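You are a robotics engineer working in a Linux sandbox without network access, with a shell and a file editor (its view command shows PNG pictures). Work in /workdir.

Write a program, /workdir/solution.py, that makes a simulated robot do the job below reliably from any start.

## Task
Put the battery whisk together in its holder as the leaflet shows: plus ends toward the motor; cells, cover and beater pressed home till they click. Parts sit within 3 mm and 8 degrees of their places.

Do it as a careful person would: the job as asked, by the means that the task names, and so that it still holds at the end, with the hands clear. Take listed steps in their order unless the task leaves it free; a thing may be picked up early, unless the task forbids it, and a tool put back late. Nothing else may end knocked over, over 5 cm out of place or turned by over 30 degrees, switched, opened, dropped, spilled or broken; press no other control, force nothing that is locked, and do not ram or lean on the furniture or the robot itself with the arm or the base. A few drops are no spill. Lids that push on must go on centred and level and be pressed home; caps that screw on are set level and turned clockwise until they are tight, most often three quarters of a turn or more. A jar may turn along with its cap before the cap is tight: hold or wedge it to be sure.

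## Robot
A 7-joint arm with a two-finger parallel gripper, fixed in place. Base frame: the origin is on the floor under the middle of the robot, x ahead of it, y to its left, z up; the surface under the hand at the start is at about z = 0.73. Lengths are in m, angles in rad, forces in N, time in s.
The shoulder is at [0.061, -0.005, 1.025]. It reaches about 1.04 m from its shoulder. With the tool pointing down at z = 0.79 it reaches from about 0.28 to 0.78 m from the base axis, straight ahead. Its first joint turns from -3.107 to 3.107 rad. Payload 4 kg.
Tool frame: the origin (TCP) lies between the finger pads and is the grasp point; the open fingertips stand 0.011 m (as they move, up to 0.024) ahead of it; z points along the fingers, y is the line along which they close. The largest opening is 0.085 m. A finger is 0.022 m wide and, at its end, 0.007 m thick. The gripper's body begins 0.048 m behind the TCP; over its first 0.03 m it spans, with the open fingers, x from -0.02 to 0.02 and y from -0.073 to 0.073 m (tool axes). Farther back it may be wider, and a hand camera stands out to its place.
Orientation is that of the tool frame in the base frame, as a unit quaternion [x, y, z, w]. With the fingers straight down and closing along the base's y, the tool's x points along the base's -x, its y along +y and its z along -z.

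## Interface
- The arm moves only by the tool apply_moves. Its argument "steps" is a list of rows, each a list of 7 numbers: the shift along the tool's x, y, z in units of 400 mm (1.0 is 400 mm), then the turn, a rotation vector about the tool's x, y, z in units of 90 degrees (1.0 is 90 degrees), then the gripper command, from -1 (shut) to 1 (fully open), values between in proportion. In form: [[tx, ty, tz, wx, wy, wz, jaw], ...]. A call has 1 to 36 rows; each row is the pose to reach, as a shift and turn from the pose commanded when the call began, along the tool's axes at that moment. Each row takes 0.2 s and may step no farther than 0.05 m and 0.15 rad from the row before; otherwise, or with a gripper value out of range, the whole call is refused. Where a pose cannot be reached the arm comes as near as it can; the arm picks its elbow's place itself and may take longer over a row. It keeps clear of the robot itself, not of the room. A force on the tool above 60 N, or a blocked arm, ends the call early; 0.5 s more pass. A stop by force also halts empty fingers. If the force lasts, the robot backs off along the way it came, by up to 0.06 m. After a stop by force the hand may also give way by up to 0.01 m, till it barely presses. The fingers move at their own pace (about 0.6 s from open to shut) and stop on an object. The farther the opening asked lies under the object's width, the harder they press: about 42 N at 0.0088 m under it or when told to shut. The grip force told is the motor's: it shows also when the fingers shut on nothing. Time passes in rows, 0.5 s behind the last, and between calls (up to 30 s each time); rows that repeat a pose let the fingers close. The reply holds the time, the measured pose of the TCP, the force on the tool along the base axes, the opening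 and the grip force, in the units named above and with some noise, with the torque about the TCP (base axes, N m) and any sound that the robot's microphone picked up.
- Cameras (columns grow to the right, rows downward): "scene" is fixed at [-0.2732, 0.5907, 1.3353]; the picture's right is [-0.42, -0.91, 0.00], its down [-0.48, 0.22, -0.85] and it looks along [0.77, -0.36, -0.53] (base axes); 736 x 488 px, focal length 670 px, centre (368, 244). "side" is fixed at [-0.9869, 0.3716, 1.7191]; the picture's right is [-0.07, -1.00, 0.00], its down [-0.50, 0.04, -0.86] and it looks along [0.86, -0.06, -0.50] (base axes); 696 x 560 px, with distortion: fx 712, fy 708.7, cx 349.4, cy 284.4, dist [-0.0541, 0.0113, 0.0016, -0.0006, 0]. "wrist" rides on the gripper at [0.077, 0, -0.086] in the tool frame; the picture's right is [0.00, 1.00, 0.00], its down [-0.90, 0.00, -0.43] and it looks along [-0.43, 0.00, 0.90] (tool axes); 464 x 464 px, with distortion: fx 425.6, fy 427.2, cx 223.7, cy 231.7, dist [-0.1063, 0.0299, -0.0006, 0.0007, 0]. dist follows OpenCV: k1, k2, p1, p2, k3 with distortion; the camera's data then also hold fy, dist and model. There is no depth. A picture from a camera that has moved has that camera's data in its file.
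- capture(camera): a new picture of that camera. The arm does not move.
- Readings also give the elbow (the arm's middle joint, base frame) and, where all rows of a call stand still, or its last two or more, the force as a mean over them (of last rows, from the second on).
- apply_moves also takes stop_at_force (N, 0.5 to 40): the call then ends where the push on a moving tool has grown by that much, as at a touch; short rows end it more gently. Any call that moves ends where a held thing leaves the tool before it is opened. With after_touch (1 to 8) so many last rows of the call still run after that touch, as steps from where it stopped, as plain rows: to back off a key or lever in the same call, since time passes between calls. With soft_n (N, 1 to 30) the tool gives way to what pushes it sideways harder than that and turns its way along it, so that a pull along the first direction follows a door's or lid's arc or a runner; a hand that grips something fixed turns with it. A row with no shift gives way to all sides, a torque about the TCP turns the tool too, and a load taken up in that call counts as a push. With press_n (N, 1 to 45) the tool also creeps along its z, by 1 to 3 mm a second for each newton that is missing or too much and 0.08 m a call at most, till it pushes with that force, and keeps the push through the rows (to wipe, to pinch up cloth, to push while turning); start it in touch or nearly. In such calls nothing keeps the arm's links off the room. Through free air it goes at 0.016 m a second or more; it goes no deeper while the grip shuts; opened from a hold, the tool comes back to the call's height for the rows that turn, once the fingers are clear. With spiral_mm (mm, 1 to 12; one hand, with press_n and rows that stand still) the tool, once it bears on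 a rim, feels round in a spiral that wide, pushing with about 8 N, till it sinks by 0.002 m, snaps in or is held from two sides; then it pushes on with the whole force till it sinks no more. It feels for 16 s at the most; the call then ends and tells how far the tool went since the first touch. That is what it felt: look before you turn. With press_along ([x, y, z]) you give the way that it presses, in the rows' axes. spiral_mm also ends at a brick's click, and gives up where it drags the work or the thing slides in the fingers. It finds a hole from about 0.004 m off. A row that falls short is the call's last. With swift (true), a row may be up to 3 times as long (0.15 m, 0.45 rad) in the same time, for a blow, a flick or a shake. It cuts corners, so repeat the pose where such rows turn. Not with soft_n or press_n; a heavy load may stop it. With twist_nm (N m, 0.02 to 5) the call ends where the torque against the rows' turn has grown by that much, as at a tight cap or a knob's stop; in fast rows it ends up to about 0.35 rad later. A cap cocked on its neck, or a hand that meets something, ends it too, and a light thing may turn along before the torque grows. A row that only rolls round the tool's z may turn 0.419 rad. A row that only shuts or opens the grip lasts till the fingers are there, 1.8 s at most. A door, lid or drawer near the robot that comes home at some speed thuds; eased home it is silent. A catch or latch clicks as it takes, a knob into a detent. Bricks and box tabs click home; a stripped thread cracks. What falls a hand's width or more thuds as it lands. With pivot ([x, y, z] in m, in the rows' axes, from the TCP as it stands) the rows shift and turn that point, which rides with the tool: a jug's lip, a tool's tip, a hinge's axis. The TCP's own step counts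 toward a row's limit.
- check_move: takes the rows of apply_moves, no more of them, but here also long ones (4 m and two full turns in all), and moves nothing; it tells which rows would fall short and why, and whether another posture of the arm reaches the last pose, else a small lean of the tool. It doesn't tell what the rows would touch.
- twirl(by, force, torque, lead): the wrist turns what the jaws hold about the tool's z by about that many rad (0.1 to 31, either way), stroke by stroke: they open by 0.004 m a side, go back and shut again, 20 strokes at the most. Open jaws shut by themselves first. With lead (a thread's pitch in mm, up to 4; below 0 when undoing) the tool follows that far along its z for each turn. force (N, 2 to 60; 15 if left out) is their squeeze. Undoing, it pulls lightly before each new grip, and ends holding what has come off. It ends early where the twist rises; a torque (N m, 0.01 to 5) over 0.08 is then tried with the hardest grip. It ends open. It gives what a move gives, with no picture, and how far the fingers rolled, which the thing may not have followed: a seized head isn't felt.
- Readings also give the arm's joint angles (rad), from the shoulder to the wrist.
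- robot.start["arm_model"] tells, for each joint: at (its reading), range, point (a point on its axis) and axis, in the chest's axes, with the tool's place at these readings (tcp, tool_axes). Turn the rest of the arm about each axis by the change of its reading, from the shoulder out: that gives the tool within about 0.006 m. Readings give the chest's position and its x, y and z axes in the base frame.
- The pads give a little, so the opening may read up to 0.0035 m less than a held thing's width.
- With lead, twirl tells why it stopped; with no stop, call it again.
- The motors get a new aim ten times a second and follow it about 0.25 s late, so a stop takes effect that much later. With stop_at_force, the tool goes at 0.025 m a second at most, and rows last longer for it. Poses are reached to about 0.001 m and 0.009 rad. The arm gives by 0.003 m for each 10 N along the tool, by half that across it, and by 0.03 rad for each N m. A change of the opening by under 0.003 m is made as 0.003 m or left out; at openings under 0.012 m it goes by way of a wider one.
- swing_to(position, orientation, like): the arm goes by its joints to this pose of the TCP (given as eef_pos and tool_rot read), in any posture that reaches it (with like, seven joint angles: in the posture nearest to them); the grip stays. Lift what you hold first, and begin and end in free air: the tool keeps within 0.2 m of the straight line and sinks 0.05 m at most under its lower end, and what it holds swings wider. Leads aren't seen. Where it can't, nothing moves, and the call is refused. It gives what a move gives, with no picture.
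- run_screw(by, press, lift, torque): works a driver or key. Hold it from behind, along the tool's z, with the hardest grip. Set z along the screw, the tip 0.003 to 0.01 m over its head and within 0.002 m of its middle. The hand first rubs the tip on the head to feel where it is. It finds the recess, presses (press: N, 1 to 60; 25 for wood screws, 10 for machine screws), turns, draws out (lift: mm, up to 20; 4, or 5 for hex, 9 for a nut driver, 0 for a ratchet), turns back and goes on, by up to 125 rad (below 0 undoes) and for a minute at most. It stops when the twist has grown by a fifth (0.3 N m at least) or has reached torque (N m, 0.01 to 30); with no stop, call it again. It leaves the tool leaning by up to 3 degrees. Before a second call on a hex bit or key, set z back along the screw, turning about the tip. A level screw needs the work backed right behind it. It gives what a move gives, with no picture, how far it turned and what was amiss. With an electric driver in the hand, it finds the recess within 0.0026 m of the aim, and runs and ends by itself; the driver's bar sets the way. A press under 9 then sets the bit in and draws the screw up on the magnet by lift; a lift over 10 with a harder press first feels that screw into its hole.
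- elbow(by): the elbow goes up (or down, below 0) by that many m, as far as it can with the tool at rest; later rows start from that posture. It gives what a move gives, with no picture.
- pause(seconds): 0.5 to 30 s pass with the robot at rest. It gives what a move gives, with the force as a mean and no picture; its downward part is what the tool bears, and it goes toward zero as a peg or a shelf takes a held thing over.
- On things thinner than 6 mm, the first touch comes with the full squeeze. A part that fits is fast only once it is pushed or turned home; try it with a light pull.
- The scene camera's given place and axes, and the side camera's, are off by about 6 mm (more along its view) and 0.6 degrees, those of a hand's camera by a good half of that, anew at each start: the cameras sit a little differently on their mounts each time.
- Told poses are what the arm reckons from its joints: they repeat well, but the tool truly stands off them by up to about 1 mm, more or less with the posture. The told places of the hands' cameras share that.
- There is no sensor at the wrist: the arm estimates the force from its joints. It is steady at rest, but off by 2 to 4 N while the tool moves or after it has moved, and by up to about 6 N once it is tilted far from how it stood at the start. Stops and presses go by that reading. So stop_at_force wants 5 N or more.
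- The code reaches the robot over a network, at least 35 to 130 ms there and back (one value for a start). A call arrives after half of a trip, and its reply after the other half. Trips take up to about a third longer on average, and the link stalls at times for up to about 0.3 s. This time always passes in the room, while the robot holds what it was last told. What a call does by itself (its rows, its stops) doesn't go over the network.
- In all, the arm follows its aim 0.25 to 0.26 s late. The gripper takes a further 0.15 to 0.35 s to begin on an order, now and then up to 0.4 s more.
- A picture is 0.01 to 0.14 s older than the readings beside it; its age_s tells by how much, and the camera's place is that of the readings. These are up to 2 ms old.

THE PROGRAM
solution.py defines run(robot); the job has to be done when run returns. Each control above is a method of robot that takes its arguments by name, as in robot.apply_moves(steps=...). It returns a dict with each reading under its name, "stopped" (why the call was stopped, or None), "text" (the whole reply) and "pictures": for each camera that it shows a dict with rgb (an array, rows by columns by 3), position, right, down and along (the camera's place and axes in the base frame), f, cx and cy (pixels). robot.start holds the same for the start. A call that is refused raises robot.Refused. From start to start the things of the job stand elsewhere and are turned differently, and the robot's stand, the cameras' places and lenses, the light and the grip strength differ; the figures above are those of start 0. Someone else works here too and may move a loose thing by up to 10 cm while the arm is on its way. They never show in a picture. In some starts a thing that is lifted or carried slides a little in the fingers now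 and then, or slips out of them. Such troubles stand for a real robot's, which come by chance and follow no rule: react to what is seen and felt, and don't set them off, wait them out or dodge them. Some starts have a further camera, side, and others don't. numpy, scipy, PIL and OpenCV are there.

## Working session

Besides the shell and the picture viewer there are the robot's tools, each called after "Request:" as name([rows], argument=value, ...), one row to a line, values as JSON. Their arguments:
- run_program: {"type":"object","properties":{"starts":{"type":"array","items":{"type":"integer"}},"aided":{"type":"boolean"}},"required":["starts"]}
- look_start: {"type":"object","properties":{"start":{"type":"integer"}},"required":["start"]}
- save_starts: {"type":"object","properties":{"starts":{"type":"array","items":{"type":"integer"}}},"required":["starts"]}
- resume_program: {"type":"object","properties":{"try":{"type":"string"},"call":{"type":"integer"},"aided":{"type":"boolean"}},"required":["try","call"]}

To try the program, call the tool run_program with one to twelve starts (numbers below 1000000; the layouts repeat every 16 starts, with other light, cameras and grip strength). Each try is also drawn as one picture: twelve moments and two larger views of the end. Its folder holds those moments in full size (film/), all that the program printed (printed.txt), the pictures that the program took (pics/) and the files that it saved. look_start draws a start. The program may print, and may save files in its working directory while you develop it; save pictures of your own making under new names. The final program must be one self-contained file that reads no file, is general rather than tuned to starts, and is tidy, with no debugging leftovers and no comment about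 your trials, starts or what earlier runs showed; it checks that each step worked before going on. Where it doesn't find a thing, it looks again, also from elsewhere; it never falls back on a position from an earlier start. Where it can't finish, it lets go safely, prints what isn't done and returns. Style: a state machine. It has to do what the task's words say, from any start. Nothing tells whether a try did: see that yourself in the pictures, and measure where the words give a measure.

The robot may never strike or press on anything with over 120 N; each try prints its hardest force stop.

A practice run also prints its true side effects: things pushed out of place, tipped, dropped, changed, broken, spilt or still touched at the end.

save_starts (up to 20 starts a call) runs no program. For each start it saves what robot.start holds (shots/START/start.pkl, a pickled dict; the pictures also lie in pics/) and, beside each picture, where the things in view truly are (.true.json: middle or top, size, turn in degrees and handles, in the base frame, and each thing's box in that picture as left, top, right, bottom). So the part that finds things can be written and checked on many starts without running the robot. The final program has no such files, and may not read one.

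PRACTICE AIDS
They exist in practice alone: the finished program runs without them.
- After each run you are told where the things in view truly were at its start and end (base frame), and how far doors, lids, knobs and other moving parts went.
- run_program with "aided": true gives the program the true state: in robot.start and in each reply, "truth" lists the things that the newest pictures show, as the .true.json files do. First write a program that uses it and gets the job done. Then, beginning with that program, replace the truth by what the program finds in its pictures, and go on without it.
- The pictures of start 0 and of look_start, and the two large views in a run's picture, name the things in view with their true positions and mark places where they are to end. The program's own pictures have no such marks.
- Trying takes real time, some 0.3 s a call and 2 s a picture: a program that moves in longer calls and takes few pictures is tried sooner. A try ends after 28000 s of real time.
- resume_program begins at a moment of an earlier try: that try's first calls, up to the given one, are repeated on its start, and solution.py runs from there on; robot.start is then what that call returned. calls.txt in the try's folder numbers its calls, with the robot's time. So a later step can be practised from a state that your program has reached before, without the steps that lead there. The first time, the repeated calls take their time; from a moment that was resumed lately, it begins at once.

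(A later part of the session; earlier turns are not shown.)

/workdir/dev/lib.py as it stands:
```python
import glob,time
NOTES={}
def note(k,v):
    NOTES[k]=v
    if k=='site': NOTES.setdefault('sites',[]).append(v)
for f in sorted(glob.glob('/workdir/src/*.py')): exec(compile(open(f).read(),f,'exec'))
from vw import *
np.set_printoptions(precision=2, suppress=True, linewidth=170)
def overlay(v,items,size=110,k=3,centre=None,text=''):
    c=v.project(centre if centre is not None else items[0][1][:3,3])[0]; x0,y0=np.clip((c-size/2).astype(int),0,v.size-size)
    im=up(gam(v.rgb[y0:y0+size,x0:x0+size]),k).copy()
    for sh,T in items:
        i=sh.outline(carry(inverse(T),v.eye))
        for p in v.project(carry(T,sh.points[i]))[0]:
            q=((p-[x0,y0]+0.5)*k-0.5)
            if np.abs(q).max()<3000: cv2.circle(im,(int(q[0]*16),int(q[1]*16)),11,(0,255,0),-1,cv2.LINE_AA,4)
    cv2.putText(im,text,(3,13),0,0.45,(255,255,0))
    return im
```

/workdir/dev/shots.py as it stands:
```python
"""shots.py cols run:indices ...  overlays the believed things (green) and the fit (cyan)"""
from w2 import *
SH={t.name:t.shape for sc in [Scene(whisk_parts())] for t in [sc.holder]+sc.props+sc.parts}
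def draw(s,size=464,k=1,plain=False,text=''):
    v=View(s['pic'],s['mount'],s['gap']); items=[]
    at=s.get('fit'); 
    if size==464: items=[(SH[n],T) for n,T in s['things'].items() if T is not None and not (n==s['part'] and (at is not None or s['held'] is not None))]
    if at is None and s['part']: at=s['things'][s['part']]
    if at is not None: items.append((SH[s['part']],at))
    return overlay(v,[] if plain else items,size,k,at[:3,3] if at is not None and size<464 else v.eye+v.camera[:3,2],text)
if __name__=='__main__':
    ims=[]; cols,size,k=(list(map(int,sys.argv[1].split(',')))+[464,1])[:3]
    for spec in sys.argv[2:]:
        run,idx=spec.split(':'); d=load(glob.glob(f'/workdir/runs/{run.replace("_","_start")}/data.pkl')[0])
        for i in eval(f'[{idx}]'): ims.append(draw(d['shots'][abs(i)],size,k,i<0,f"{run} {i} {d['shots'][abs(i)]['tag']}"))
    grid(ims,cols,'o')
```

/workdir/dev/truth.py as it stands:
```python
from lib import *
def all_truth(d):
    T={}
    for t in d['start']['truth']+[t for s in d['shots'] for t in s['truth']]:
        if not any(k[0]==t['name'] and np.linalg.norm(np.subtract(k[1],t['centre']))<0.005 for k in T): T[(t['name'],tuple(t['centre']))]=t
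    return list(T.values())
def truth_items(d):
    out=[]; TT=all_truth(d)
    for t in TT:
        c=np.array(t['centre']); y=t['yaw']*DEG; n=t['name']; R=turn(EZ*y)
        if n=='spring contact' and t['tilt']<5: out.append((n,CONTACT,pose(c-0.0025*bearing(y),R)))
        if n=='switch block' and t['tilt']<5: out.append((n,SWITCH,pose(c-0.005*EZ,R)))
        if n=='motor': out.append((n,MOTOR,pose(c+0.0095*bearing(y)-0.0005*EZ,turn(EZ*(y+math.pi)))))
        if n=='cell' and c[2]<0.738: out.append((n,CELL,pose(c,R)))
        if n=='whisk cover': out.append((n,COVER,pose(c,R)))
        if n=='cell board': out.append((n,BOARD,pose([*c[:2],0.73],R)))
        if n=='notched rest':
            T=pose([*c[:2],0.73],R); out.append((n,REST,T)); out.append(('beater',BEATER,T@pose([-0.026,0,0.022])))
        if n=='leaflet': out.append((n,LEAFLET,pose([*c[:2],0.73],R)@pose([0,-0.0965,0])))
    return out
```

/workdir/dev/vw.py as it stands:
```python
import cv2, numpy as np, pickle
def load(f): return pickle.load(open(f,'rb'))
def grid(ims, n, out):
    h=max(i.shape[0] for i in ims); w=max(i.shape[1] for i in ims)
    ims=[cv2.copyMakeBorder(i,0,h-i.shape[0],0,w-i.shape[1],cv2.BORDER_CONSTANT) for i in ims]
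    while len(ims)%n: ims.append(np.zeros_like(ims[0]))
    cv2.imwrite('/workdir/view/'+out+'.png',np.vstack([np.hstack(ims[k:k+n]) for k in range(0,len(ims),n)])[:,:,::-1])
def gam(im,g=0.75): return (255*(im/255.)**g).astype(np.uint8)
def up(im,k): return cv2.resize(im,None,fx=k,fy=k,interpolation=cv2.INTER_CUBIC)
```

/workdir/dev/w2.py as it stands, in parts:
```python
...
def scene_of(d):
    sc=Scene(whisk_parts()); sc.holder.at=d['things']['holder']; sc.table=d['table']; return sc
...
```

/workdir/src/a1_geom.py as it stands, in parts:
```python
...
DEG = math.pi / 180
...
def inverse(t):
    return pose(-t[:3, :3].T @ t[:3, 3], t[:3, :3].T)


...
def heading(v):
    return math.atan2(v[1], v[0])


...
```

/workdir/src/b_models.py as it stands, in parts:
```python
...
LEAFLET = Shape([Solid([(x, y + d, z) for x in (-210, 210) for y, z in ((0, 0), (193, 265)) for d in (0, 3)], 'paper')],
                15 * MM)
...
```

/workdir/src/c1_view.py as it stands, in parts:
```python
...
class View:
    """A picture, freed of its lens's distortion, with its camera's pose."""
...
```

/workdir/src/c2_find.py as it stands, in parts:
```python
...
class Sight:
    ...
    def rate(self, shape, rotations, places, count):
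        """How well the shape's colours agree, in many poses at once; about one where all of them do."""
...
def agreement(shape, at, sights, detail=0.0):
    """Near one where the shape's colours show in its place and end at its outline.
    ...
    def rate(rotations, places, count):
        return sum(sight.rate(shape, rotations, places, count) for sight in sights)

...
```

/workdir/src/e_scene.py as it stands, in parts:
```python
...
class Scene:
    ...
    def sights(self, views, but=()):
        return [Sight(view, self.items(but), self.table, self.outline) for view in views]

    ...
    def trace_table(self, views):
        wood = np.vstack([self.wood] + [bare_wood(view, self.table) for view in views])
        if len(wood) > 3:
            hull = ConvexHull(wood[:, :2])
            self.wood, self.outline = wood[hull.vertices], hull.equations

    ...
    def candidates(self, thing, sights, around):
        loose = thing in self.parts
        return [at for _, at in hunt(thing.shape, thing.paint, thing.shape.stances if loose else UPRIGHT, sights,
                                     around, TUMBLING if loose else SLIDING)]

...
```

```bash
cd /workdir && ./py dev/shots.py 4 023_91:2,3,4,5,6,7,8,9 && cat src/c2_find.py dev/w2.py
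```

```text
# ------------------------------------------------------------- finding things

RANDOM = np.random.default_rng(1)
STRAY = -20
SQUASH = np.int8(100 * np.tanh(np.arange(256).astype(np.int8) / 30))


def disc(size):
    return cv2.getStructuringElement(cv2.MORPH_ELLIPSE, (int(size) | 1,) * 2)


def bare_wood(view, table):
    """Points round the well-lit bare table in the view."""
    wood = cv2.morphologyEx(np.uint8(view.likeness[0] > 42), cv2.MORPH_OPEN, disc(17))
    contours = cv2.findContours(wood, cv2.RETR_EXTERNAL, cv2.CHAIN_APPROX_SIMPLE)[0]
    rays = view.rays(np.vstack([np.zeros((0, 2))] + [c[:, 0] for c in contours if cv2.contourArea(c) > 2500]))
    rays = rays[rays[:, 2] < -0.3]
    return view.eye + rays * (table - view.eye[2]) / rays[:, 2:]


class Sight:
    """A view set against the known things: where does a paint fit better than what should be there?"""

    def __init__(self, view, items, table, outline):
        self.view, self.table = view, table
        self.near, paint = view.render(items + view.fingers())
        base = np.max([np.where(cv2.dilate(np.uint8(paint == k), square(4)), view.likeness[k], np.int8(-30))
                       for k in np.unique(paint)], axis=0)
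        self.void = cv2.dilate(np.uint8(np.isin(paint, (PAINTS.index('paper'), PAINTS.index('hand')))), square(7)) > 0
        if outline is not None:
            rays = view.rays(np.dstack(np.meshgrid(*map(np.arange, view.size)))[::4, ::4])
            ground = view.eye[:2] + rays[..., :2] * (table - view.eye[2]) / np.minimum(rays[..., 2:], -1e-3)
            beyond = np.uint8((ground @ outline[:, :2].T + outline[:, 2]).max(-1) > -2 * MM)
            self.void |= (cv2.resize(beyond, tuple(view.size)) > 0) & (self.near == 0)
        self.strange = cv2.morphologyEx(np.uint8((base < STRAY) & ~self.void), cv2.MORPH_OPEN, square(3)) > 0
        self.gain = SQUASH[(view.likeness - np.maximum(base, view.likeness.max(0) - 40)).view(np.uint8)] * ~self.void

    def pair(self):
        """The view, with the nearness of what might hide an edge."""
        return self.view, cv2.dilate(self.near, square(5))

    def rate(self, shape, rotations, places, count):
        """How well the shape's colours agree, in many poses at once; about one where all of them do."""
        view, score = self.view, np.zeros(len(places))
        index = np.nonzero(view.may_show(shape, places))[0]
        points, normals, paints = (np.ascontiguousarray(a[:count].T) for a in shape.skin)
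        rotations = np.float32(view.camera[:3, :3].T @ rotations[index])
        local = rotations @ np.float32(points) + np.float32((places[index] - view.eye) @ view.camera[:3, :3])[..., None]
        near = 1 / np.maximum(local[:, 2], 0.01)
        x, y = (np.int32(local[:, k] * near * float(view.focal[k]) + float(view.centre[k] + 0.5)) for k in (0, 1))
        width, height = view.size.tolist()
        cell = (y * width + x).clip(0, width * height - 1)
        facing = np.maximum(-(rotations @ np.float32(normals) * local).sum(1) * near, 0)
        facing *= (x >= 0) & (x < width) & (y >= 0) & (y < height) & (near * 1.01 > self.near.take(cell))
        score[index] = (facing * self.gain.take(cell + np.int32(paints) * width * height)).mean(1) / 25
        return score

    def leads(self, paint, around):
        """Pixels that may show the paint, within around = (point, radius), and how strongly."""
        strength = cv2.GaussianBlur(self.gain[PAINTS.index(paint)] * np.float32(0.01), (0, 0), 1.5)
        y, x = np.nonzero(strength > 0.15)
        pixels = np.column_stack([x, y])
        eye, rays = self.view.eye, self.view.rays(pixels)
        off = np.linalg.norm(eye + rays * (around[0][2] - eye[2]) / np.minimum(rays[:, 2:], -1e-3) - around[0], axis=1)
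        return pixels, np.float64(strength[y, x]) ** 2 * (off < around[1])

    def guesses(self, shape, paint, stances, pixels):
        """Random resting poses of the shape that put the paint at the pixels."""
        count = len(pixels)
        stance = RANDOM.integers(len(stances), size=count) * (RANDOM.random(count) > 0.3)
        rotations = Rotation.from_rotvec(np.outer(RANDOM.random(count) * 2 * math.pi, EZ)).as_matrix() @ stances[stance]
        points = shape.skin[0][shape.skin[2] == PAINTS.index(paint)]
        arms = (rotations @ points[RANDOM.integers(len(points), size=count), :, None])[..., 0]
        eye, rays, near = self.view.eye, self.view.rays(pixels), self.near[pixels[:, 1], pixels[:, 0]]
        ground = np.where((near > 0) & (RANDOM.random(count) < 0.6) & (len(stances) > 1),
                          eye[2] + rays[:, 2] / (near + 1e-9), self.table)
        height = ground - (stances[:, 2] @ shape.corners.T).min(1)[stance] + arms[:, 2]
        return rotations, eye + rays * ((height - eye[2]) / rays[:, 2])[:, None] - arms

    def tally(self, shape, at):
        """Summed gain and count of the shape's pixels, for each paint; last, stray pixels and all round it."""
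        sums = np.zeros((2, len(PAINTS) + 1))
        if self.view.may_show(shape, at[:3, 3]):
            near, paint = self.view.render([(shape, at)])
            y, x = np.nonzero((near * 1.01 > self.near) & (near > 0) & ~self.void)
            outside = cv2.distanceTransform(np.uint8(near == 0), cv2.DIST_L2, 3)
            band = (outside > 2) & (outside < 2 + 4 * MM * self.view.focal[0] * near.max()) & ~self.void
            sums[:, :-1] = [np.bincount(paint[y, x], w, len(PAINTS)) for w in (self.gain[paint[y, x], y, x] / 100, None)]
            sums[:, -1] = (self.strange | (self.gain[sums[1].argmax()] > 50))[band].sum(), band.sum()
        return sums


def agreement(shape, at, sights, detail=0.0):
    """Near one where the shape's colours show in its place and end at its outline.

    With detail, that share of the verdict goes to each paint alike, however little of it shows.
    """
    gains, counts = sum(sight.tally(shape, at) for sight in sights)
    whole = gains[:-1].sum() / (counts[:-1].sum() + 40)
    each = (gains / (counts + 40))[np.unique(shape.skin[2])].mean()
    return (1 - detail) * whole + detail * each - gains[-1] / (counts[-1] + 40)


def likelihood(shape, at, sights):
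    """Colours and edges in one figure: about two where the shape shows clearly."""
    return agreement(shape, at, sights, 0.4) + 2 * edge_agreement(shape, at, [sight.pair for sight in sights])


def distinct(shape, rotations, places, scores, count):
    """Indices of the best poses that differ from each other."""
    left, keep = np.argsort(-scores), []
    while len(left) and len(keep) < count:
        keep.append(left[0])
        close = np.linalg.norm(places[left] - places[keep[-1]], axis=1) < 6 * MM + shape.radius / 4
        alike = (rotations[left] * rotations[keep[-1]]).sum((1, 2)) > 1 + 2 * math.cos(35 * DEG)
        left = left[~(close & alike)]
    return np.array(keep)


def evolve(shape, sights, rotations, places, leeway, stages, axes=np.eye(3)):
    """Improves poses by random trials. leeway scales the steps along and about the given axes."""
    def rate(rotations, places, count):
        return sum(sight.rate(shape, rotations, places, count) for sight in sights)

    scores = rate(rotations, places, 100)
    for families, brood, step, count in stages:
        keep = distinct(shape, rotations, places, scores, families)
        steps = RANDOM.normal(size=(len(keep), brood, 6)) * RANDOM.uniform(0.3, 1.2, (len(keep), brood, 1))
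        steps = (steps * leeway * step * MM * (np.arange(brood) > 0)[:, None]) @ np.kron(np.eye(2), axes).T
        turns = Rotation.from_rotvec(steps[..., 3:].reshape(-1, 3) * 1.3 / shape.radius).as_matrix()
        rotations = turns @ np.repeat(rotations[keep], brood, axis=0)
        places = (places[keep, None] + steps[..., :3]).reshape(-1, 3)
        scores = rate(rotations, places, count)
        best = scores.reshape(-1, brood).argmax(1) + brood * np.arange(len(keep))
        rotations, places, scores = rotations[best], places[best], scores[best]
    return [(scores[k], pose(places[k], rotations[k])) for k in distinct(shape, rotations, places, scores, 12)]


def polish(shape, sights, at, leeway, step, axes=np.eye(3)):
    """The pose nearby in which the shape's colours agree best, tried in steps of so many mm and less."""
    stages = [(1, 150, step * k, 600) for k in (1, 0.7, 0.5, 0.3, 0.2, 0.1)]
    return evolve(shape, sights, at[None, :3, :3], at[None, :3, 3], leeway, stages, axes)[0][1]


def hunt(shape, paint, stances, sights, around, leeway):
    """Likely poses of the shape in the sights, with their scores, the best first."""
    leads = [sight.leads(paint, around) for sight in sights]
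    total = sum(strength.sum() for _, strength in leads)
    if total < 1:
        return []
    guesses = [sight.guesses(shape, paint, stances, RANDOM.choice(
        pixels, math.ceil(4000 * strength.sum() / total), p=strength / strength.sum()))
        for sight, (pixels, strength) in zip(sights, leads) if strength.sum() > 0]
    wide = max(3, shape.radius / MM / 7)
    stages = [(60, 30, wide, 150), (40, 30, wide / 1.5, 200), (24, 40, wide / 2, 300), (16, 40, wide / 3, 400),
              (12, 40, 1, 500), (12, 40, 0.6, 700)]
    return evolve(shape, sights, *map(np.concatenate, zip(*guesses)), leeway, stages)
from truth import *
import sys
NAMES={'leaflet':'leaflet','cell board':'cell board','notched rest':'notched rest','spring contact':'spring contact','switch block':'switch block','motor':'motor','front cell':'cell','rear cell':'cell','cover':'whisk cover','beater':'beater'}
def true_middle_error(d,t):
    c=[np.array(x['centre']) for x in all_truth(d) if x['name']==NAMES[t.name]]
    return min((t.middle-x for x in c),key=np.linalg.norm)*1000 if c else np.full(3,np.nan)
def scene_of(d):
    sc=Scene(whisk_parts()); sc.holder.at=d['things']['holder']; sc.table=d['table']; return sc
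if __name__=='__main__':
  for run in sorted(glob.glob('/workdir/runs/'+sys.argv[1])):
    d=load(run+'/data.pkl')
    if d['things']['holder'] is None: print(run,'no holder'); continue
    sc=scene_of(d); V=[View(s['pic'],d['mount'],s['gap']) for s in d['shots'] if s['tag'] in('survey','calibrate')][:12]
    NOTES['sites']=[]; t0=time.time(); sc.take_stock(V); out=[]
    for t in sc.props+sc.parts:
        if t.at is None: out.append(t.name+' MISSING'); continue
        e=true_middle_error(d,t); ag=agreement(t.shape,t.at,sc.sights(V,[t]))
        S=[s for s in NOTES['sites'] if s[0]==t.name]; rank=next(k for k,s in enumerate(S) if s[2]==S[-1][2])
        out.append('%s %s%.0f/%.2f%s'%(t.name[:4],'BAD ' if np.linalg.norm(e)>10 else '',np.linalg.norm(e),S[-1][2],'#%d'%rank if rank else ''))
    print(run[-3:],'%.0fs'%(time.time()-t0),len(sc.clutter),'; '.join(out))
    if len(sys.argv)>2:
        S=sc.sights(V[:8])
        grid([overlay(v,sc.items(),464,1) for v in V[:8]],4,'o')
        grid([np.dstack([s.strange*255,s.void*100,(s.near>0)*150]).astype(np.uint8)[::2,::2] for s in S],4,'o2')
```

View /workdir/view/o.png

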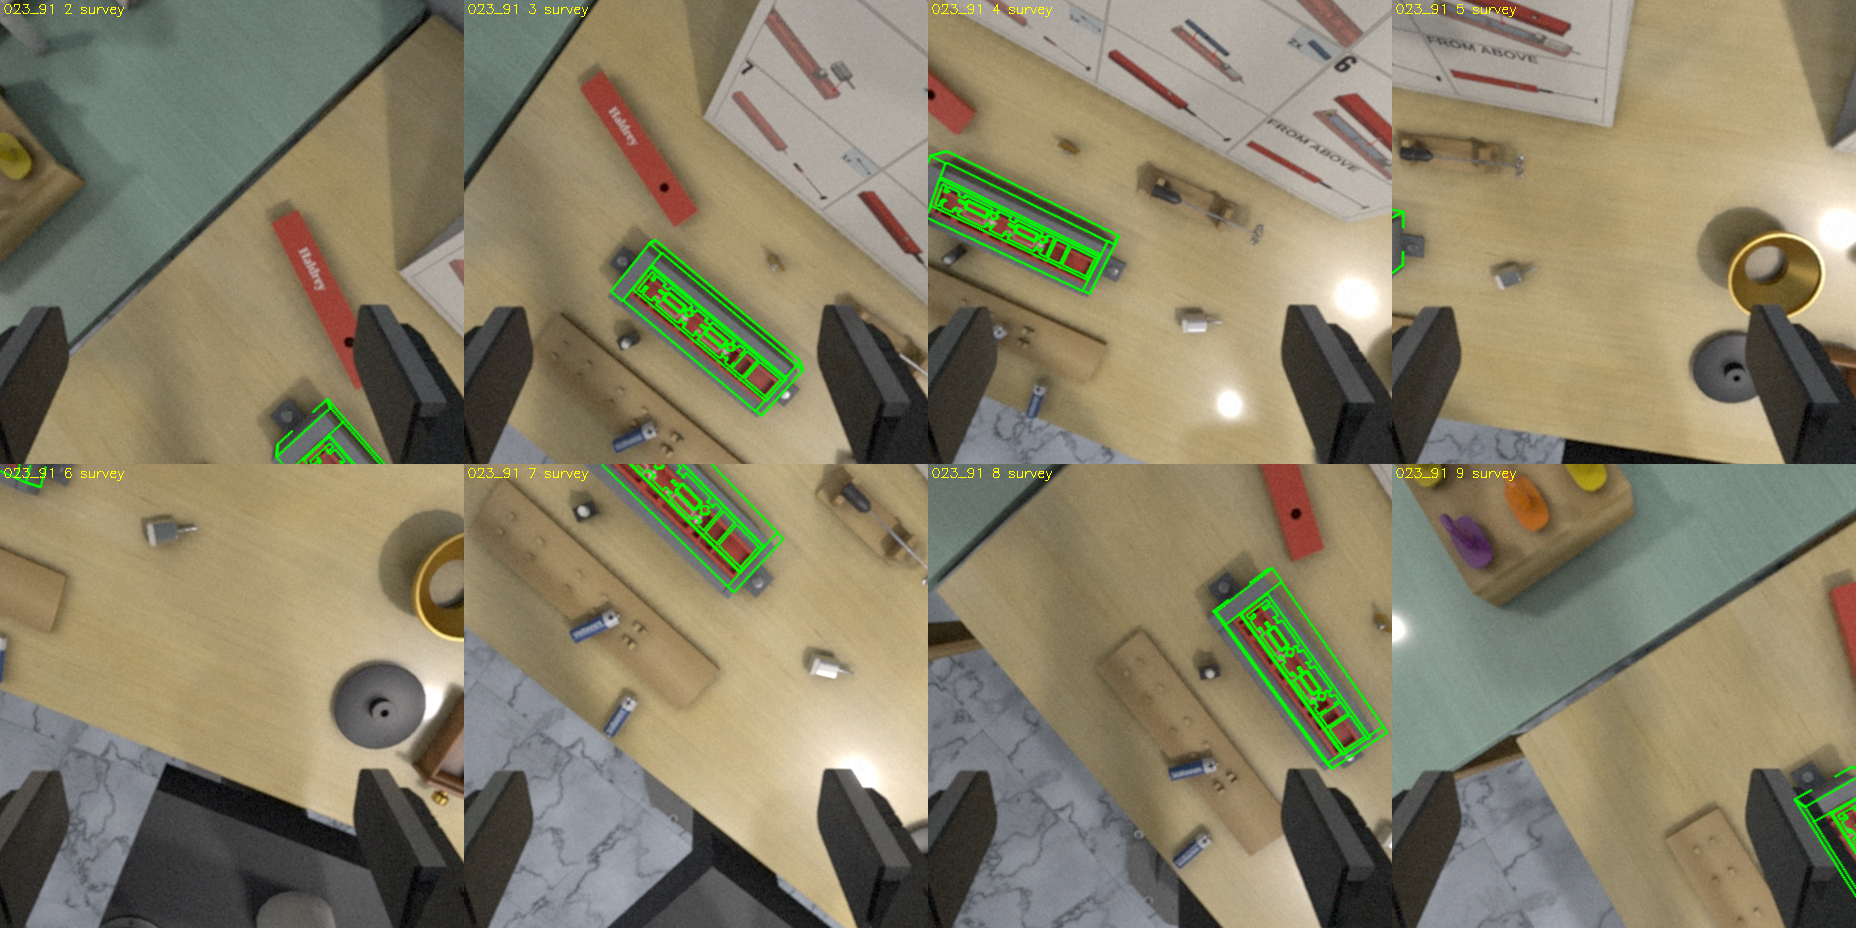

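```bash
cd /workdir && cat src/a2_paint.py src/c1_view.py && sed -n 1,122p src/b_models.py
```

```text
# -------------------------------------------------------------------- colours
# A colour is told against the table's as (light, yellow, red), on a log scale.
# Each paint is a mixture; a row holds a share, a middle and a spread.

MIXTURES = {
    'wood': [(.6, -.05, 0, 0, .11, .045, .014), (.25, -.45, 0, 0, .28, .06, .018),
             (.12, .15, -.14, .01, .12, .07, .014), (.03, .55, -.3, .02, .2, .06, .02)],
    'brown': [(.5, -.17, .04, .047, .11, .05, .014), (.5, -.55, .11, .052, .35, .07, .018)],
    'red': [(.5, -.7, .22, .75, .25, .09, .11), (.25, -1.5, .28, .8, .45, .14, .2), (.25, -.5, 0, .45, .35, .13, .15)],
    'grey': [(.6, -.5, -.44, 0, .22, .05, .02), (.4, -1.1, -.33, .02, .45, .11, .035)],
    'brass': [(.5, -.7, .43, .01, .22, .11, .035), (.3, -1, .75, .01, .4, .22, .04), (.12, -.1, .33, 0, .35, .14, .03),
              (.08, -1.4, .55, .5, .35, .2, .3)],
    'white': [(.6, .13, -.38, .02, .17, .06, .02), (.3, -.4, -.28, .01, .27, .12, .02), (.1, 0, -.28, .12, .3, .08, .1)],
    'steel': [(.3, -.42, -.17, .01, .18, .11, .018), (.45, -.33, -.43, .01, .22, .05, .018),
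              (.25, .35, -.37, .02, .25, .05, .02)],
    'black': [(.55, -1.1, -.38, .02, .27, .07, .025), (.35, -1.25, -.13, .01, .33, .12, .03),
              (.1, -2, -.15, .15, .4, .16, .2)],
    'hole': [(.7, -2.1, -.15, .1, .35, .14, .15), (.3, -1.6, 0, .3, .4, .18, .2)],
    'blue': [(.5, -.75, -.87, -.01, .25, .17, .04), (.3, -.15, -.58, .01, .25, .1, .025),
             (.2, -1, -.55, .01, .25, .14, .03)],
    'wire': [(.6, -.4, -.18, .01, .28, .12, .02), (.4, -.05, -.33, .02, .3, .07, .02)],
    'paper': [(.8, .12, -.32, .015, .13, .04, .016), (.2, -.3, -.28, .03, .3, .09, .04)],
    'hand': [(.7, -1.35, -.27, .01, .3, .13, .04), (.3, -.8, -.28, .02, .45, .13, .025)],
}
PAINTS = list(MIXTURES)
OPPONENTS = np.array([[1 / 3, 0.5, 1], [1 / 3, 0.5, -1], [1 / 3, -1, 0]], np.float32)
PALE_WOOD = np.array([4.9, 0.37, 0.06])


def log_colours(rgb):
    return np.log(cv2.GaussianBlur(rgb.astype(np.float32), (0, 0), 0.8) + 10) @ OPPONENTS


def table_colour(colours, guess, widths):
    """The commonest colour near the guess, found with ever narrower windows."""
    colours = colours.reshape(-1, 3)
    for width in widths:
        weights = np.exp(-0.5 * (((colours - guess) / (width * np.array([0.2, 0.05, 0.015]))) ** 2).sum(1))
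        guess = (weights @ colours + 20 * guess) / (weights.sum() + 20)
    return guess


def paint_likeness(colours):
    """For each paint, the log likelihood of each pixel's colour, in tenths."""
    light, yellow, red = cv2.split(colours.astype(np.float32))
    red = red - 0.24 * yellow + 0.18 * np.minimum(yellow, 0) ** 2
    return np.array([np.int8(10 * np.log(0.05 + sum(
        share / (15.7 * s1 * s2 * s3) * np.exp(-0.5 * np.minimum(
            ((light - m1) / s1) ** 2 + ((yellow - m2) / s2) ** 2 + ((red - m3) / s3) ** 2, 60))
        for share, m1, m2, m3, s1, s2, s3 in mixture))) for mixture in MIXTURES.values()])


# ------------------------------------------------------------------- pictures

def camera_pose(picture):
    u, _, v = np.linalg.svd(np.column_stack([picture['right'], picture['down'], picture['along']]))
    return pose(picture['position'], u @ v)


def sample(image, pixels, smooth=cv2.INTER_LINEAR):
    """The image's values at the pixels; zero outside it."""
    flat = np.nan_to_num(pixels).reshape(-1, 2).astype(np.float32)
    block = np.zeros((len(flat) // 1024 + 1, 1024, 2), np.float32)
    block.reshape(-1, 2)[:len(flat)] = flat
    values = cv2.remap(image, block, None, smooth).reshape(-1, *image.shape[2:])
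    return values[:len(flat)].reshape(pixels.shape[:-1] + image.shape[2:])


def square(size):
    return np.ones((size, size), np.uint8)


class View:
    """A picture, freed of its lens's distortion, with its camera's pose."""

    def __init__(self, picture, mount, gap):
        self.focal = np.array([picture['f'], picture.get('fy', picture['f'])])
        self.centre = np.array([picture['cx'], picture['cy']])
        self.size = np.array(picture['rgb'].shape[1::-1])
        lens = np.array([[self.focal[0], 0, self.centre[0]], [0, self.focal[1], self.centre[1]], [0, 0, 1]])
        maps = cv2.initUndistortRectifyMap(lens, np.array(picture.get('dist', [0] * 5), float), None, lens,
                                           tuple(self.size), cv2.CV_32FC1)
        self.rgb = cv2.remap(picture['rgb'], *maps, cv2.INTER_CUBIC, borderMode=cv2.BORDER_REPLICATE)
        self.tool = camera_pose(picture) @ inverse(CAMERA_MOUNT)
        self.camera, self.gap = self.tool @ mount, gap
        colours = log_colours(self.rgb)
        wood = table_colour(colours[::4, ::4], PALE_WOOD, (4, 3, 2, 1.5, 1, 1, 1))
        self.likeness = paint_likeness(colours - wood)

    @property
    def eye(self):
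        return self.camera[:3, 3]

    def project(self, points):
        """Pixels and nearness (one over the depth)."""
        local = (points - self.eye) @ self.camera[:3, :3]
        near = 1 / np.maximum(local[..., 2], 1e-3)
        return local[..., :2] * near[..., None] * self.focal + self.centre, near

    def rays(self, pixels):
        """The steps, per unit of depth, along which the pixels look."""
        flat = (pixels - self.centre) / self.focal
        return np.concatenate([flat, np.ones_like(flat[..., :1])], -1) @ self.camera[:3, :3].T

    def shows(self, pixels, border=0):
        return ((pixels >= border) & (pixels <= self.size - 1 - border)).all(-1)

    def may_show(self, shape, places):
        pixels, near = self.project(places)
        return self.shows(pixels, -shape.extent * self.focal[0] * near[..., None]) & (near < 50)

    def render(self, items):
        """Nearness and paint of each pixel, for (shape, pose) pairs; bare wood elsewhere."""
        near = np.zeros(self.size[::-1], np.float32)
        paint = np.zeros(self.size[::-1], np.uint8)
        for shape, at in items:
            local = inverse(self.camera) @ at
            for solid in shape.solids:
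                corners = self.project(carry(at, solid.corners))[0]
                low = np.maximum(np.floor(corners.min(0)), 0).astype(int)
                high = np.minimum(np.ceil(corners.max(0)) + 1, self.size).astype(int)
                if (high <= low).any():
                    continue
                normals = solid.planes[:, :3] @ local[:3, :3].T
                outside = solid.planes[:, 3] - normals @ local[:3, 3]
                a, b, c = (-normals / (outside[:, None] + 1e-9)).T.astype(np.float32)[..., None, None]
                x, y = (np.float32((np.arange(low[k], high[k]) - self.centre[k]) / self.focal[k]) for k in (0, 1))
                planes = a * x + (b * y[:, None] + c)
                enter, leave = planes[outside > 0].min(0, initial=1e3), planes[outside <= 0].max(0, initial=0)
                window = np.s_[low[1]:high[1], low[0]:high[0]]
                hit = (enter > leave) & (enter > near[window])
                near[window][hit], paint[window][hit] = enter[hit], PAINTS.index(solid.paint)
        return near, paint

    def fingers(self):
        return [(finger_shape(round(self.gap, 4)), self.tool)]

    def edges(self, shape, at, reach, blocked=None):
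        """Finds the picture's edges near the shape's: their points, pixels, normals and weights."""
        index = shape.outline(carry(inverse(at), self.eye))
        points = carry(at, shape.points[index])
        pixels, near = self.project(points)
        keep = self.shows(pixels, reach + 4)
        if blocked is not None:
            keep &= sample(blocked, pixels, cv2.INTER_NEAREST) < near * 1.01
        index, points, pixels = index[keep], points[keep], pixels[keep]
        along = (self.project(points + shape.tangents[index] @ at[:3, :3].T * MM)[0] - pixels)
        length = np.linalg.norm(along, axis=1) * shape.lengths[index] / MM
        along = unit(along)
        normals = along[:, ::-1] * [-1, 1]
        steps = np.arange(-reach - 3, reach + 3.01, 0.5)
        lines = pixels[:, None] + steps[:, None] * normals[:, None]
        image = cv2.transform(np.float32(self.rgb), OPPONENTS.T)
        profile = sum(sample(image, lines + k * along[:, None], cv2.INTER_CUBIC) for k in (-1.5, 0, 1.5)) / 3
        slope = 2 * np.linalg.norm(gaussian_filter1d(profile, 1.4, axis=1, order=1), axis=-1)
        before, middle, after = slope[:, :-2], slope[:, 1:-1], slope[:, 2:]
        peaks = (middle > before) & (middle >= after) & (np.abs(steps[1:-1]) <= reach)
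        merit = peaks * np.sqrt(middle) * np.exp(-(steps[1:-1] / reach) ** 2)
        pick = np.arange(len(index)), merit.argmax(1)
        a, b, c = before[pick], middle[pick], after[pick]
        offsets = steps[1:-1][pick[1]] + np.clip(0.25 * (a - c) / np.minimum(a - 2 * b + c, -1e-6), -0.5, 0.5)
        strength = (merit[pick] > 0) * np.clip((b - 1.5) / 6, 0, 1)
        return Edges(shape.points[index], pixels + offsets[:, None] * normals, normals, strength,
                     np.minimum(length / 4, 1))


Edges = namedtuple('Edges', 'points pixels normals strength share')


def misfit(view, edges, at):
    """How far the shape's edges lie from the picture's, in pixels."""
    return ((view.project(carry(at, edges.points))[0] - edges.pixels) * edges.normals).sum(1)


def solve(misses, weights, spread, start, soft):
    """The step that makes misses(step) small, outliers aside; start + step is held near zero by spread."""
    step = np.zeros(len(spread))
    base = misses(step)
    slopes = np.column_stack([(misses(nudge) - base) / 1e-5 for nudge in np.eye(len(spread)) * 1e-5])
    for _ in range(8):
        weighted = slopes.T * weights / (1 + ((base + slopes @ step) / soft) ** 2)
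        step = -np.linalg.solve(weighted @ slopes + np.diag(spread ** -2.0), weighted @ base + start / spread ** 2)
    return step


def fit_edges(shape, at, sights, spread, reaches=(4, 3, 2, 1.5), axes=np.eye(3)):
    """Refines a pose on (view, blocked) pairs. spread is its leeway along and about the given axes."""
    frame, moved = np.kron(np.eye(2), axes), np.zeros(6)
    for reach in reaches:
        found = [(view, view.edges(shape, at, reach, blocked)) for view, blocked in sights]
        step = solve(lambda s: np.concatenate([misfit(v, e, nudged(at, frame @ s)) for v, e in found]),
                     np.concatenate([e.strength * e.share for _, e in found]), np.array(spread), moved, reach / 4)
        at, moved = nudged(at, frame @ step), moved + step
    return at


def edge_agreement(shape, at, sights):
    """The share of the shape's edges that show where they should in the (view, blocked) pairs."""
    found = [(view, view.edges(shape, at, 1.5, blocked)) for view, blocked in sights]
    hits = sum((e.share * e.strength) @ np.exp(-(misfit(view, e, at) / 0.8) ** 2) for view, e in found)
    return hits / (sum(e.share.sum() for _, e in found) + 3)


def blocker(view, items):
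    """For each pixel, the nearness of the things that might hide an edge there."""
    return cv2.dilate(view.render(items)[0], square(5))


# ------------------------------------------------------- the hand and the kit
# Sizes are in mm. The holder's frame lies in the middle of the shell's floor,
# x toward the motor and z up. A seated part's frame is parallel to it.

FLOOR = 26 * MM
FULL_GAP = 85 * MM
PAD_HALF = 11 * MM
TIP_SLACK = 1.3 * MM  # a fingertip bears only this far inside its outline
CAMERA_MOUNT = pose([0.077, 0, -0.086], turn(EY * -25.47 * DEG) @ turn(EZ * 90 * DEG))


def tip_length(gap):
    """How far the fingertips stand ahead of the TCP at this opening."""
    return (math.sqrt(57.49 ** 2 - (gap / MM / 2 - 5.7) ** 2) - 32.9) * MM


def pad_solids(gap, chamfer=(0, 0)):
    tip, half = tip_length(gap) / MM, gap / MM / 2
    rim = [(11, tip - 37.5), (11, tip - chamfer[1]), (11 - chamfer[0], tip)]
    return [Solid([(sx * x, sy * y, z) for x, z in rim for sx in (-1, 1) for y in (half, half + 6.6)], 'hand')
            for sy in (-1, 1)]


def linkage_solids(gap):
    tip, half = tip_length(gap) / MM, gap / MM / 2
    back = [(6, 8), (10, 8), (12.5, 12), (16, 30), (26, 55), (2, 55)]
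    knuckle = [(half + 3, tip - 42), (half + 24, tip - 42), (half / 2 + 52, tip - 72), (half * 0.3 + 60, -85),
               (half * 0.3, -85)]
    return [solid for s in (-1, 1) for solid in (
        Solid([(x, s * (half + y), tip - d) for x in (-9, 9) for y, d in back], 'hand'),
        Solid([(x, s * y, z) for x in (-20, 20) for y, z in knuckle], 'hand'))]


def wrist_solids():
    camera = np.array([(x, y, z) for x in (-15, 15) for y in (-15, 15) for z in (-28, 0)])
    return [lathe(2, [(-75, 30), (-85, 38), (-140, 45), (-360, 55)], 'hand', sides=10),
            Solid(carry(CAMERA_MOUNT, camera * MM) / MM, 'hand'),
            box((-58, -38), (-19, 19), (-135, -90), 'hand'),
            box((40, 85), (-50, 50), (-175, -140), 'hand')]


def holder_solids():
    solids = [box((-81.2, 81.2), (-10.9, 10.9), (-3, 0), 'red'),
              box((34.4, 35.2), (-4, 4), (0, 10.8), 'brass', False),
              box((-96, -81.7), (-29.8, 29.8), (-26, 4.5), 'grey'),
              box((81.7, 89.4), (-29.8, 29.8), (-26, 0.5), 'grey'),
              box((-118, 111), (-12, 12), (-26, -22), 'grey', False)]
    for xs, top in (((-81.2, -77.2), 6.5), ((35.2, 37.3), 6.5), ((50.15, 52.25), 6.5), ((78.2, 81.2), 5.5)):
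        solids.append(box(xs, (-10.9, 10.9), (0, top), 'red'))
    for s in (-1, 1):
        solids += [box((-81.2, 81.2), (s * 10.9, s * 13.9), (-3, 6.5), 'red'),
                   box((-73.55, -71.5), (s * 5, s * 10.9), (0, 6.5), 'red'),
                   box((-81.7, 81.7), (s * 14.3, s * 29.8), (-26, 1.7), 'grey')]
        solids += [box((x - 2.8, x + 2.8), (s * 7.45, s * 10.9), (0, 6.5), 'red') for x in (-57.8, -25.3, -6.9, 25.6)]
    for x in (-42.6, 8.3):
        marks = [((-10, 10), (3.35, 4.3)), ((-10, 10), (-4.3, -3.35)), ((10.15, 11.15), (-3, 3)),
                 ((-11.15, -10.15), (-3, 3)), ((-17.95, -13.25), (-0.85, 0.85)), ((13, 20.4), (0.2, 3)),
                 ((15.3, 18.1), (-2.1, 5.3))]
        solids += [box(np.add(xs, x), ys, (0, 0.1), 'white') for xs, ys in marks]
    return solids


def motor_solids():
    angles = np.radians([a + b for a in (0, 180) for b in np.linspace(-48.6, 48.6, 7)])
    section = [(10 * math.cos(a), 10 * math.sin(a)) for a in angles]
    return [Solid([(x, y, z) for x in (-12.5, -7.5) for y, z in section], 'white'),
            Solid([(x, y, z) for x in (-7.5, 12.5) for y, z in section], 'steel'),
            lathe(0, [(12.5, 1.2), (31.5, 1.2)], 'wire', sides=12)]


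def cover_solids():
    return [box((-81, 81), (-14, 14), (5.5, 8), 'red'),
            box((-81, 81), (11, 14), (-8, 5.5), 'red'), box((-81, 81), (-14, -11), (-8, 5.5), 'red'),
            box((-81, -78), (-11, 11), (-8, 5.5), 'red'), box((78, 81), (-11, 11), (-2, 5.5), 'red'),
            lathe(2, [(5.45, 4.75), (8.05, 4.75)], 'hole', (43.7, 0, 0))]


def beater_solids():
    ring = [(12 * math.cos(a), 12 * math.sin(a)) for a in np.radians(np.arange(0, 361, 45))]
    coil = [Solid([(x, k * y, k * z) for x in (96.5, 100) for k in (0.62, 0.98) for y, z in pair], 'wire', False)
            for pair in zip(ring, ring[1:])]
    return [lathe(0, [(-12, 5.75), (12, 5.75), (17.5, 1.5)], 'black'),
            lathe(0, [(17.5, 0.9), (98, 0.9)], 'wire', sides=12)] + coil


def board_solids():
    posts = [(x - 3, x + 3, 10.5) for x in (-106, -74, -31, 0, 31, 74, 106)] + [(39, 51, 14), (-51, -39, 14)]
    return [box((-130, 130), (-30, 30), (0, 8), 'brown')] + [
        box((a, b), (s * 5, s * 12), (8, top), 'brown', False) for a, b, top in posts for s in (-1, 1)]


def rest_solids():
    return [box((-48.5, 48.5), (-15, 15), (0, 5), 'brown')] + [
        box((s * 31, s * 40), ys, (5, top), 'brown', False)
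        for s in (-1, 1) for ys, top in (((-12.5, -6), 22), ((-6, 6), 16), ((6, 12.5), 22))]


@functools.lru_cache(64)
def finger_shape(gap):
    return Shape(pad_solids(gap, (3.6, 2.3)) + linkage_solids(gap), 5 * MM)


@functools.lru_cache(8)
def pad_shape(gap):
    return Shape(pad_solids(gap, (3.6, 2.3)), 1.5 * MM)


HOLDER = Shape(holder_solids(), 2 * MM)
BOARD = Shape(board_solids(), 5 * MM)
REST = Shape(rest_solids(), 3 * MM)
LEAFLET = Shape([Solid([(x, y + d, z) for x in (-210, 210) for y, z in ((0, 0), (193, 265)) for d in (0, 3)], 'paper')],
                15 * MM)
CONTACT = Shape([box((-1.5, 1.5), (-9.5, 9.5), (-8, 8), 'brass'),
                 lathe(0, [(1.5, 4.3), (6.5, 3.1)], 'wire', (0, 0, -0.45))], 1.2 * MM)
SWITCH = Shape([box((-6, 6), (-10, 10), (-7, 7), 'black'), lathe(2, [(7, 4), (13.5, 4), (16.5, 3)], 'white')])
MOTOR = Shape(motor_solids())
CELL = Shape([lathe(0, [(-25, 7), (10.6, 7)], 'blue'), lathe(0, [(10.6, 7), (23, 7)], 'white'),
              lathe(0, [(23, 2.4), (25, 2.4)], 'wire', sides=12)])
COVER = Shape(cover_solids(), 3 * MM)
BEATER = Shape(beater_solids())
```

```bash
cd /workdir && nproc && ./py dev/w2.py '02[1-3]*' 2>&1 | cut -c1-260; cat dev/truth.py | head -60
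```

```text
2
t64 16s 828 leaf BAD 11/0.57; cell 1/0.78; notc 3/0.45#1; spri 2/0.60; swit 2/0.68; moto 3/0.63; fron 1/0.71#1; rear 3/0.71#1; cove 1/0.43#1; beat 2/0.50#1
t66 12s 1259 leaf 6/0.41; cell 1/0.81; notc 2/0.55; spri 2/0.46; swit 2/0.57; moto 3/0.50; fron 2/0.65; rear 3/0.72; cove 3/0.55; beat 5/0.39
t67 12s 1128 leaf 10/0.57; cell 0/0.76; notc 1/0.51; spri 2/0.62; swit 2/0.61; moto 2/0.56; fron 1/0.60; rear 1/0.64; cove 4/0.54; beat 3/0.43#1
t69 10s 2519 leaf 5/0.59; cell 3/0.81; notc 4/0.56; spri 3/0.61; swit 2/0.65; moto 3/0.57; fron 4/0.74; rear 4/0.59; cove 2/0.55; beat 4/0.52
t71 12s 2053 leaf 9/0.31; cell 2/0.78; notc 2/0.51; spri 3/0.49#1; swit 1/0.54; moto 1/0.59; fron 4/0.57; rear 2/0.62; cove 2/0.57; beat 2/0.59#1
t72 12s 1107 leaf BAD 22/0.59; cell 2/0.80; notc 2/0.51; spri 2/0.60; swit 4/0.52; moto 3/0.55; fron 4/0.62; rear 3/0.53; cove 2/0.61; beat 4/0.48#1
t82 13s 2705 leaf BAD 12/0.62; cell 1/0.81; notc 2/0.51; spri 2/0.50; swit 1/0.54; moto 2/0.49; fron 2/0.64; rear 2/0.68; cove 2/0.62; beat 2/0.58#1
t84 14s 1816 leaf 9/0.56; cell 6/0.71; notc 1/0.54; spri 2/0.50; swit 1/0.57; moto 2/0.54; fron 3/0.64#1; rear 3/0.51; cove 0/0.53; beat 2/0.44
t86 13s 1855 leaf BAD 17/0.61; cell 1/0.79; notc 1/0.45#1; spri 3/0.47; swit 2/0.53; moto 4/0.58; fron 3/0.58; rear 2/0.69; cove 1/0.60#1; beat 5/0.42
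t89 11s 1448 leaf 4/0.64; cell 1/0.80; notc 2/0.58; spri 0/0.65; swit 1/0.72; moto 1/0.58; fron 2/0.58; rear 2/0.67; cove 3/0.56#1; beat 3/0.41#1
t90 12s 667 leaf 9/0.60; cell 1/0.76; notc 2/0.49#1; spri 2/0.54; swit 1/0.45; moto 3/0.60; fron 1/0.70; rear 4/0.61; cove 1/0.52; beat 3/0.65
t92 10s 871 leaf 5/0.60; cell 1/0.80; notc 0/0.44#3; spri 1/0.55; swit 1/0.61; moto 3/0.58; fron 1/0.60; rear 2/0.66; cove 1/0.54; beat 0/0.63
t80 12s 2657 leaf BAD 143/0.43; cell 3/0.78; notc 1/0.48#1; spri 3/0.57#1; swit 3/0.69; moto 4/0.60; fron 2/0.71#1; rear 3/0.70#1; cove 1/0.60#1; beat 7/0.43#1
t81 15s 623 leaf 6/0.54; cell 1/0.73; notc 4/0.38#1; spri 2/0.54; swit 2/0.46; moto 1/0.50; fron 3/0.52; rear 2/0.66; cover MISSING; beat BAD 242/0.37#5
t91 9s 261 leaf 3/0.60; cell 1/0.63; notc 2/0.47; spri 2/0.63; swit 2/0.56; moto 1/0.59; fron 2/0.53; rear 2/0.56; cove 4/0.60; beat 1/0.68#1
t93 10s 220 leaf 2/0.49; cell 2/0.83; notc 3/0.47; spri 2/0.62; swit 1/0.58; moto 2/0.58; fron 0/0.62; rear 1/0.71; cove 3/0.50; beat 2/0.60#1
t94 9s 329 leaf 3/0.28; cell 3/0.79; notc 2/0.56; spri 2/0.43; swit 1/0.47; moto 2/0.56; fron 2/0.66; rear 5/0.56; cove 3/0.31#1; beat 2/0.58
t95 9s 1306 leaflet MISSING; cell 2/0.69; notc 2/0.51; spri 2/0.58; swit 3/0.49; moto 2/0.62; fron 2/0.72; rear 2/0.56; cove 3/0.60; beat 2/0.53#1
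from lib import *
def all_truth(d):
    T={}
    for t in d['start']['truth']+[t for s in d['shots'] for t in s['truth']]:
        if not any(k[0]==t['name'] and np.linalg.norm(np.subtract(k[1],t['centre']))<0.005 for k in T): T[(t['name'],tuple(t['centre']))]=t
    return list(T.values())
def truth_items(d):
    out=[]; TT=all_truth(d)
    for t in TT:
        c=np.array(t['centre']); y=t['yaw']*DEG; n=t['name']; R=turn(EZ*y)
        if n=='spring contact' and t['tilt']<5: out.append((n,CONTACT,pose(c-0.0025*bearing(y),R)))
        if n=='switch block' and t['tilt']<5: out.append((n,SWITCH,pose(c-0.005*EZ,R)))
        if n=='motor': out.append((n,MOTOR,pose(c+0.0095*bearing(y)-0.0005*EZ,turn(EZ*(y+math.pi)))))
        if n=='cell' and c[2]<0.738: out.append((n,CELL,pose(c,R)))
        if n=='whisk cover': out.append((n,COVER,pose(c,R)))
        if n=='cell board': out.append((n,BOARD,pose([*c[:2],0.73],R)))
        if n=='notched rest':
            T=pose([*c[:2],0.73],R); out.append((n,REST,T)); out.append(('beater',BEATER,T@pose([-0.026,0,0.022])))
        if n=='leaflet': out.append((n,LEAFLET,pose([*c[:2],0.73],R)@pose([0,-0.0965,0])))
    return out
```

```bash
cd /workdir && cat dev/lib.py | head -50; cat > dev/z1.py <<'E'
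from w2 import *
for run in sorted(glob.glob('/workdir/runs/'+sys.argv[1])):
    d=load(run+'/data.pkl')
    if d['things']['holder'] is None: continue
    sc=scene_of(d); V=[View(s['pic'],d['mount'],s['gap']) for s in d['shots'] if s['tag'] in('survey','calibrate')][:12]
    sc.trace_table(V); L=sc.props[0]; H=sc.holder.at
    T=min([T for n,_,T in truth_items(d) if n=='leaflet'],key=lambda T:np.linalg.norm(T[:3,3]-H[:3,3]))
    S=sc.sights(V,[L]); sc.outline,o=None,sc.outline; S0=sc.sights(V,[L]); sc.outline=o
    def sco(at,S): return '%.2f/%.2f'%(sum(s.rate(LEAFLET,at[None,:3,:3],at[None,:3,3],600)[0] for s in S),agreement(LEAFLET,at,S,0.3))
    def rel(at): h=inverse(H)@at; return '(%.0f %.0f %.0f)'%(h[0,3]*1000,h[1,3]*1000,heading(h[:3,0])/DEG)
    on=d['shots'][14]['things']['leaflet']
    print(run[-3:],'true',rel(T),sco(T,S),sco(T,S0),'online',on is not None and rel(on),'|',*[rel(a)+sco(a,S) for a in sc.candidates(L,S,(H[:3,3],0.45))[:3]],'|',*[rel(a)+sco(a,S0) for a in sc.candidates(L,S0,(H[:3,3],0.45))[:3]])
E
./py dev/z1.py '02[1-3]*'
```

```text
import glob,time
NOTES={}
def note(k,v):
    NOTES[k]=v
    if k=='site': NOTES.setdefault('sites',[]).append(v)
for f in sorted(glob.glob('/workdir/src/*.py')): exec(compile(open(f).read(),f,'exec'))
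from vw import *
np.set_printoptions(precision=2, suppress=True, linewidth=170)
def overlay(v,items,size=110,k=3,centre=None,text=''):
    c=v.project(centre if centre is not None else items[0][1][:3,3])[0]; x0,y0=np.clip((c-size/2).astype(int),0,v.size-size)
    im=up(gam(v.rgb[y0:y0+size,x0:x0+size]),k).copy()
    for sh,T in items:
        i=sh.outline(carry(inverse(T),v.eye))
        for p in v.project(carry(T,sh.points[i]))[0]:
            q=((p-[x0,y0]+0.5)*k-0.5)
            if np.abs(q).max()<3000: cv2.circle(im,(int(q[0]*16),int(q[1]*16)),11,(0,255,0),-1,cv2.LINE_AA,4)
    cv2.putText(im,text,(3,13),0,0.45,(255,255,0))
    return im
t64 true (-33 162 2) 1.03/0.71 1.94/0.58 online (-14 162 3) | (-79 158 3)0.97/0.57 (20 165 3)0.92/0.51 (-34 219 -16)0.62/0.04 | (-60 164 4)1.88/0.25 (-150 159 7)1.34/-0.14 (96 294 70)0.99/0.04
t66 true (52 169 2) 1.38/0.68 1.88/0.61 online (54 171 3) | (50 171 3)1.38/0.52 (-131 225 -21)0.64/0.04 (186 235 22)0.65/-0.01 | (55 171 3)1.93/0.56 (-102 257 -28)1.00/-0.19 (11 316 -47)0.94/-0.14
t67 true (70 160 1) 1.29/0.67 1.43/0.66 online (66 162 1) | (62 164 0)1.37/0.52 (141 212 23)0.74/0.08 (-105 242 -25)0.65/-0.04 | (80 163 0)1.46/0.64 (152 200 22)0.90/0.11 (-69 164 0)0.53/0.07
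t69 true (46 168 -0) 1.59/0.66 2.10/0.59 online (33 170 1) | (63 172 -1)1.59/0.33 (-73 231 -28)0.85/0.02 (188 222 23)0.75/0.03 | (39 175 -3)2.07/0.16 (129 219 12)1.31/-0.17 (-26 234 -39)1.23/-0.04
t71 true (26 147 -0) 1.53/0.56 1.58/0.56 online (32 151 -0) | (13 154 -1)1.62/0.35 (-188 185 -11)0.72/-0.11 (65 275 44)0.57/-0.04 | (40 154 1)1.69/0.42 (-57 203 -19)0.98/-0.11 (159 209 26)0.80/-0.08
t72 true (17 146 5) 1.13/0.65 1.73/0.55 online (-24 143 7) | (24 153 5)1.16/0.56 (183 207 19)0.56/-0.06 (29 361 -103)0.43/-0.10 | (24 154 3)1.83/0.27 (-89 327 -81)0.98/0.10 (-196 263 -62)0.87/0.02
t82 true (52 168 2) 1.34/0.60 1.63/0.52 online (62 174 2) | (41 175 -2)1.30/0.19 (-106 297 -43)0.66/-0.07 (113 236 22)0.66/-0.14 | (80 171 3)1.52/0.56 (166 202 17)0.86/0.04 (-134 260 -33)0.84/-0.10
t84 true (45 167 -0) 1.21/0.58 1.44/0.52 online (37 169 -0) | (51 171 -1)1.25/0.59 (-19 364 -106)0.66/0.31 (163 203 10)0.67/-0.06 | (36 177 -3)1.45/0.07 (116 176 2)1.05/0.14 (-58 225 -20)0.95/-0.10
t86 true (156 119 -2) 1.62/0.58 1.65/0.57 online (140 127 -2) | (129 129 -1)1.68/0.14 (325 149 7)0.82/-0.11 (-36 180 -21)0.68/-0.12 | (137 126 -3)1.79/0.38 (56 191 -29)1.00/-0.02 (325 152 9)0.84/-0.06
t89 true (54 164 1) 1.61/0.61 2.07/0.56 online (42 167 1) | (55 168 -1)1.65/0.53 (-81 233 -20)0.85/-0.06 (-45 284 -58)0.74/-0.06 | (57 171 -2)2.11/0.30 (-64 241 -27)1.24/-0.09 (30 265 -42)1.11/0.05
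t90 true (162 132 -6) 0.83/0.57 0.90/0.55 online (147 139 -7) | (151 141 -5)0.90/0.42 (9 210 -31)0.50/0.04 (80 248 -39)0.46/-0.12 | (146 141 -7)0.99/0.38 (204 186 12)0.68/-0.02 (136 227 -34)0.51/-0.17
t92 true (45 144 -1) 1.06/0.65 1.08/0.65 online (50 146 -1) | (51 145 -1)1.13/0.65 (132 190 14)0.67/-0.05 (-38 279 -45)0.44/-0.05 | (44 147 -1)1.12/0.63 (145 158 4)0.76/0.04 (125 250 34)0.41/0.01
t80 true (-34 161 2) 1.11/0.68 1.91/0.61 online (-30 163 2) | (1 164 2)1.06/0.53 (-90 161 3)1.07/0.52 (-172 238 -23)0.50/-0.00 | (-51 167 0)1.96/0.28 (-183 188 -7)1.38/-0.19 (-84 303 -45)1.17/-0.11
t81 true (103 135 -3) 1.11/0.64 1.17/0.64 online (100 136 -4) | (82 141 -4)1.13/0.40 (23 245 -37)0.54/-0.12 (87 268 178)0.43/-0.14 | (79 142 -7)1.13/0.18 (-6 245 -38)0.61/-0.06 (151 243 41)0.50/0.08
t91 true (78 158 -1) 0.81/0.66 0.90/0.67 online False | (66 160 -2)0.81/0.57 (204 196 17)0.43/-0.02 (19 227 -33)0.35/0.01 | (60 162 -3)0.87/0.34 (-85 261 -31)0.40/-0.09 (-44 360 -80)0.34/0.04
t93 true (69 174 -0) 0.84/0.70 0.92/0.69 online (69 174 -0) | (58 174 0)0.83/0.61 (212 217 19)0.44/0.02 (-92 245 -25)0.30/-0.03 | (79 174 -0)0.92/0.65 (125 230 30)0.41/0.10 (-137 303 -40)0.33/0.02
t94 true (3 156 -1) 0.74/0.69 1.26/0.62 online (27 155 -1) | (25 160 1)0.76/0.45 (-115 153 2)0.51/0.43 (169 239 36)0.39/0.06 | (-16 162 -2)1.25/0.20 (-144 191 -11)0.76/-0.19 (-104 275 -37)0.67/-0.09
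t95 true (105 157 1) 1.01/0.58 1.42/0.53 online False | (71 168 0)1.02/-0.05 (-104 292 -45)0.50/0.04 (147 246 30)0.47/-0.04 | (112 165 -1)1.56/0.26 (69 283 -38)1.02/-0.15 (78 250 27)0.85/-0.03
```

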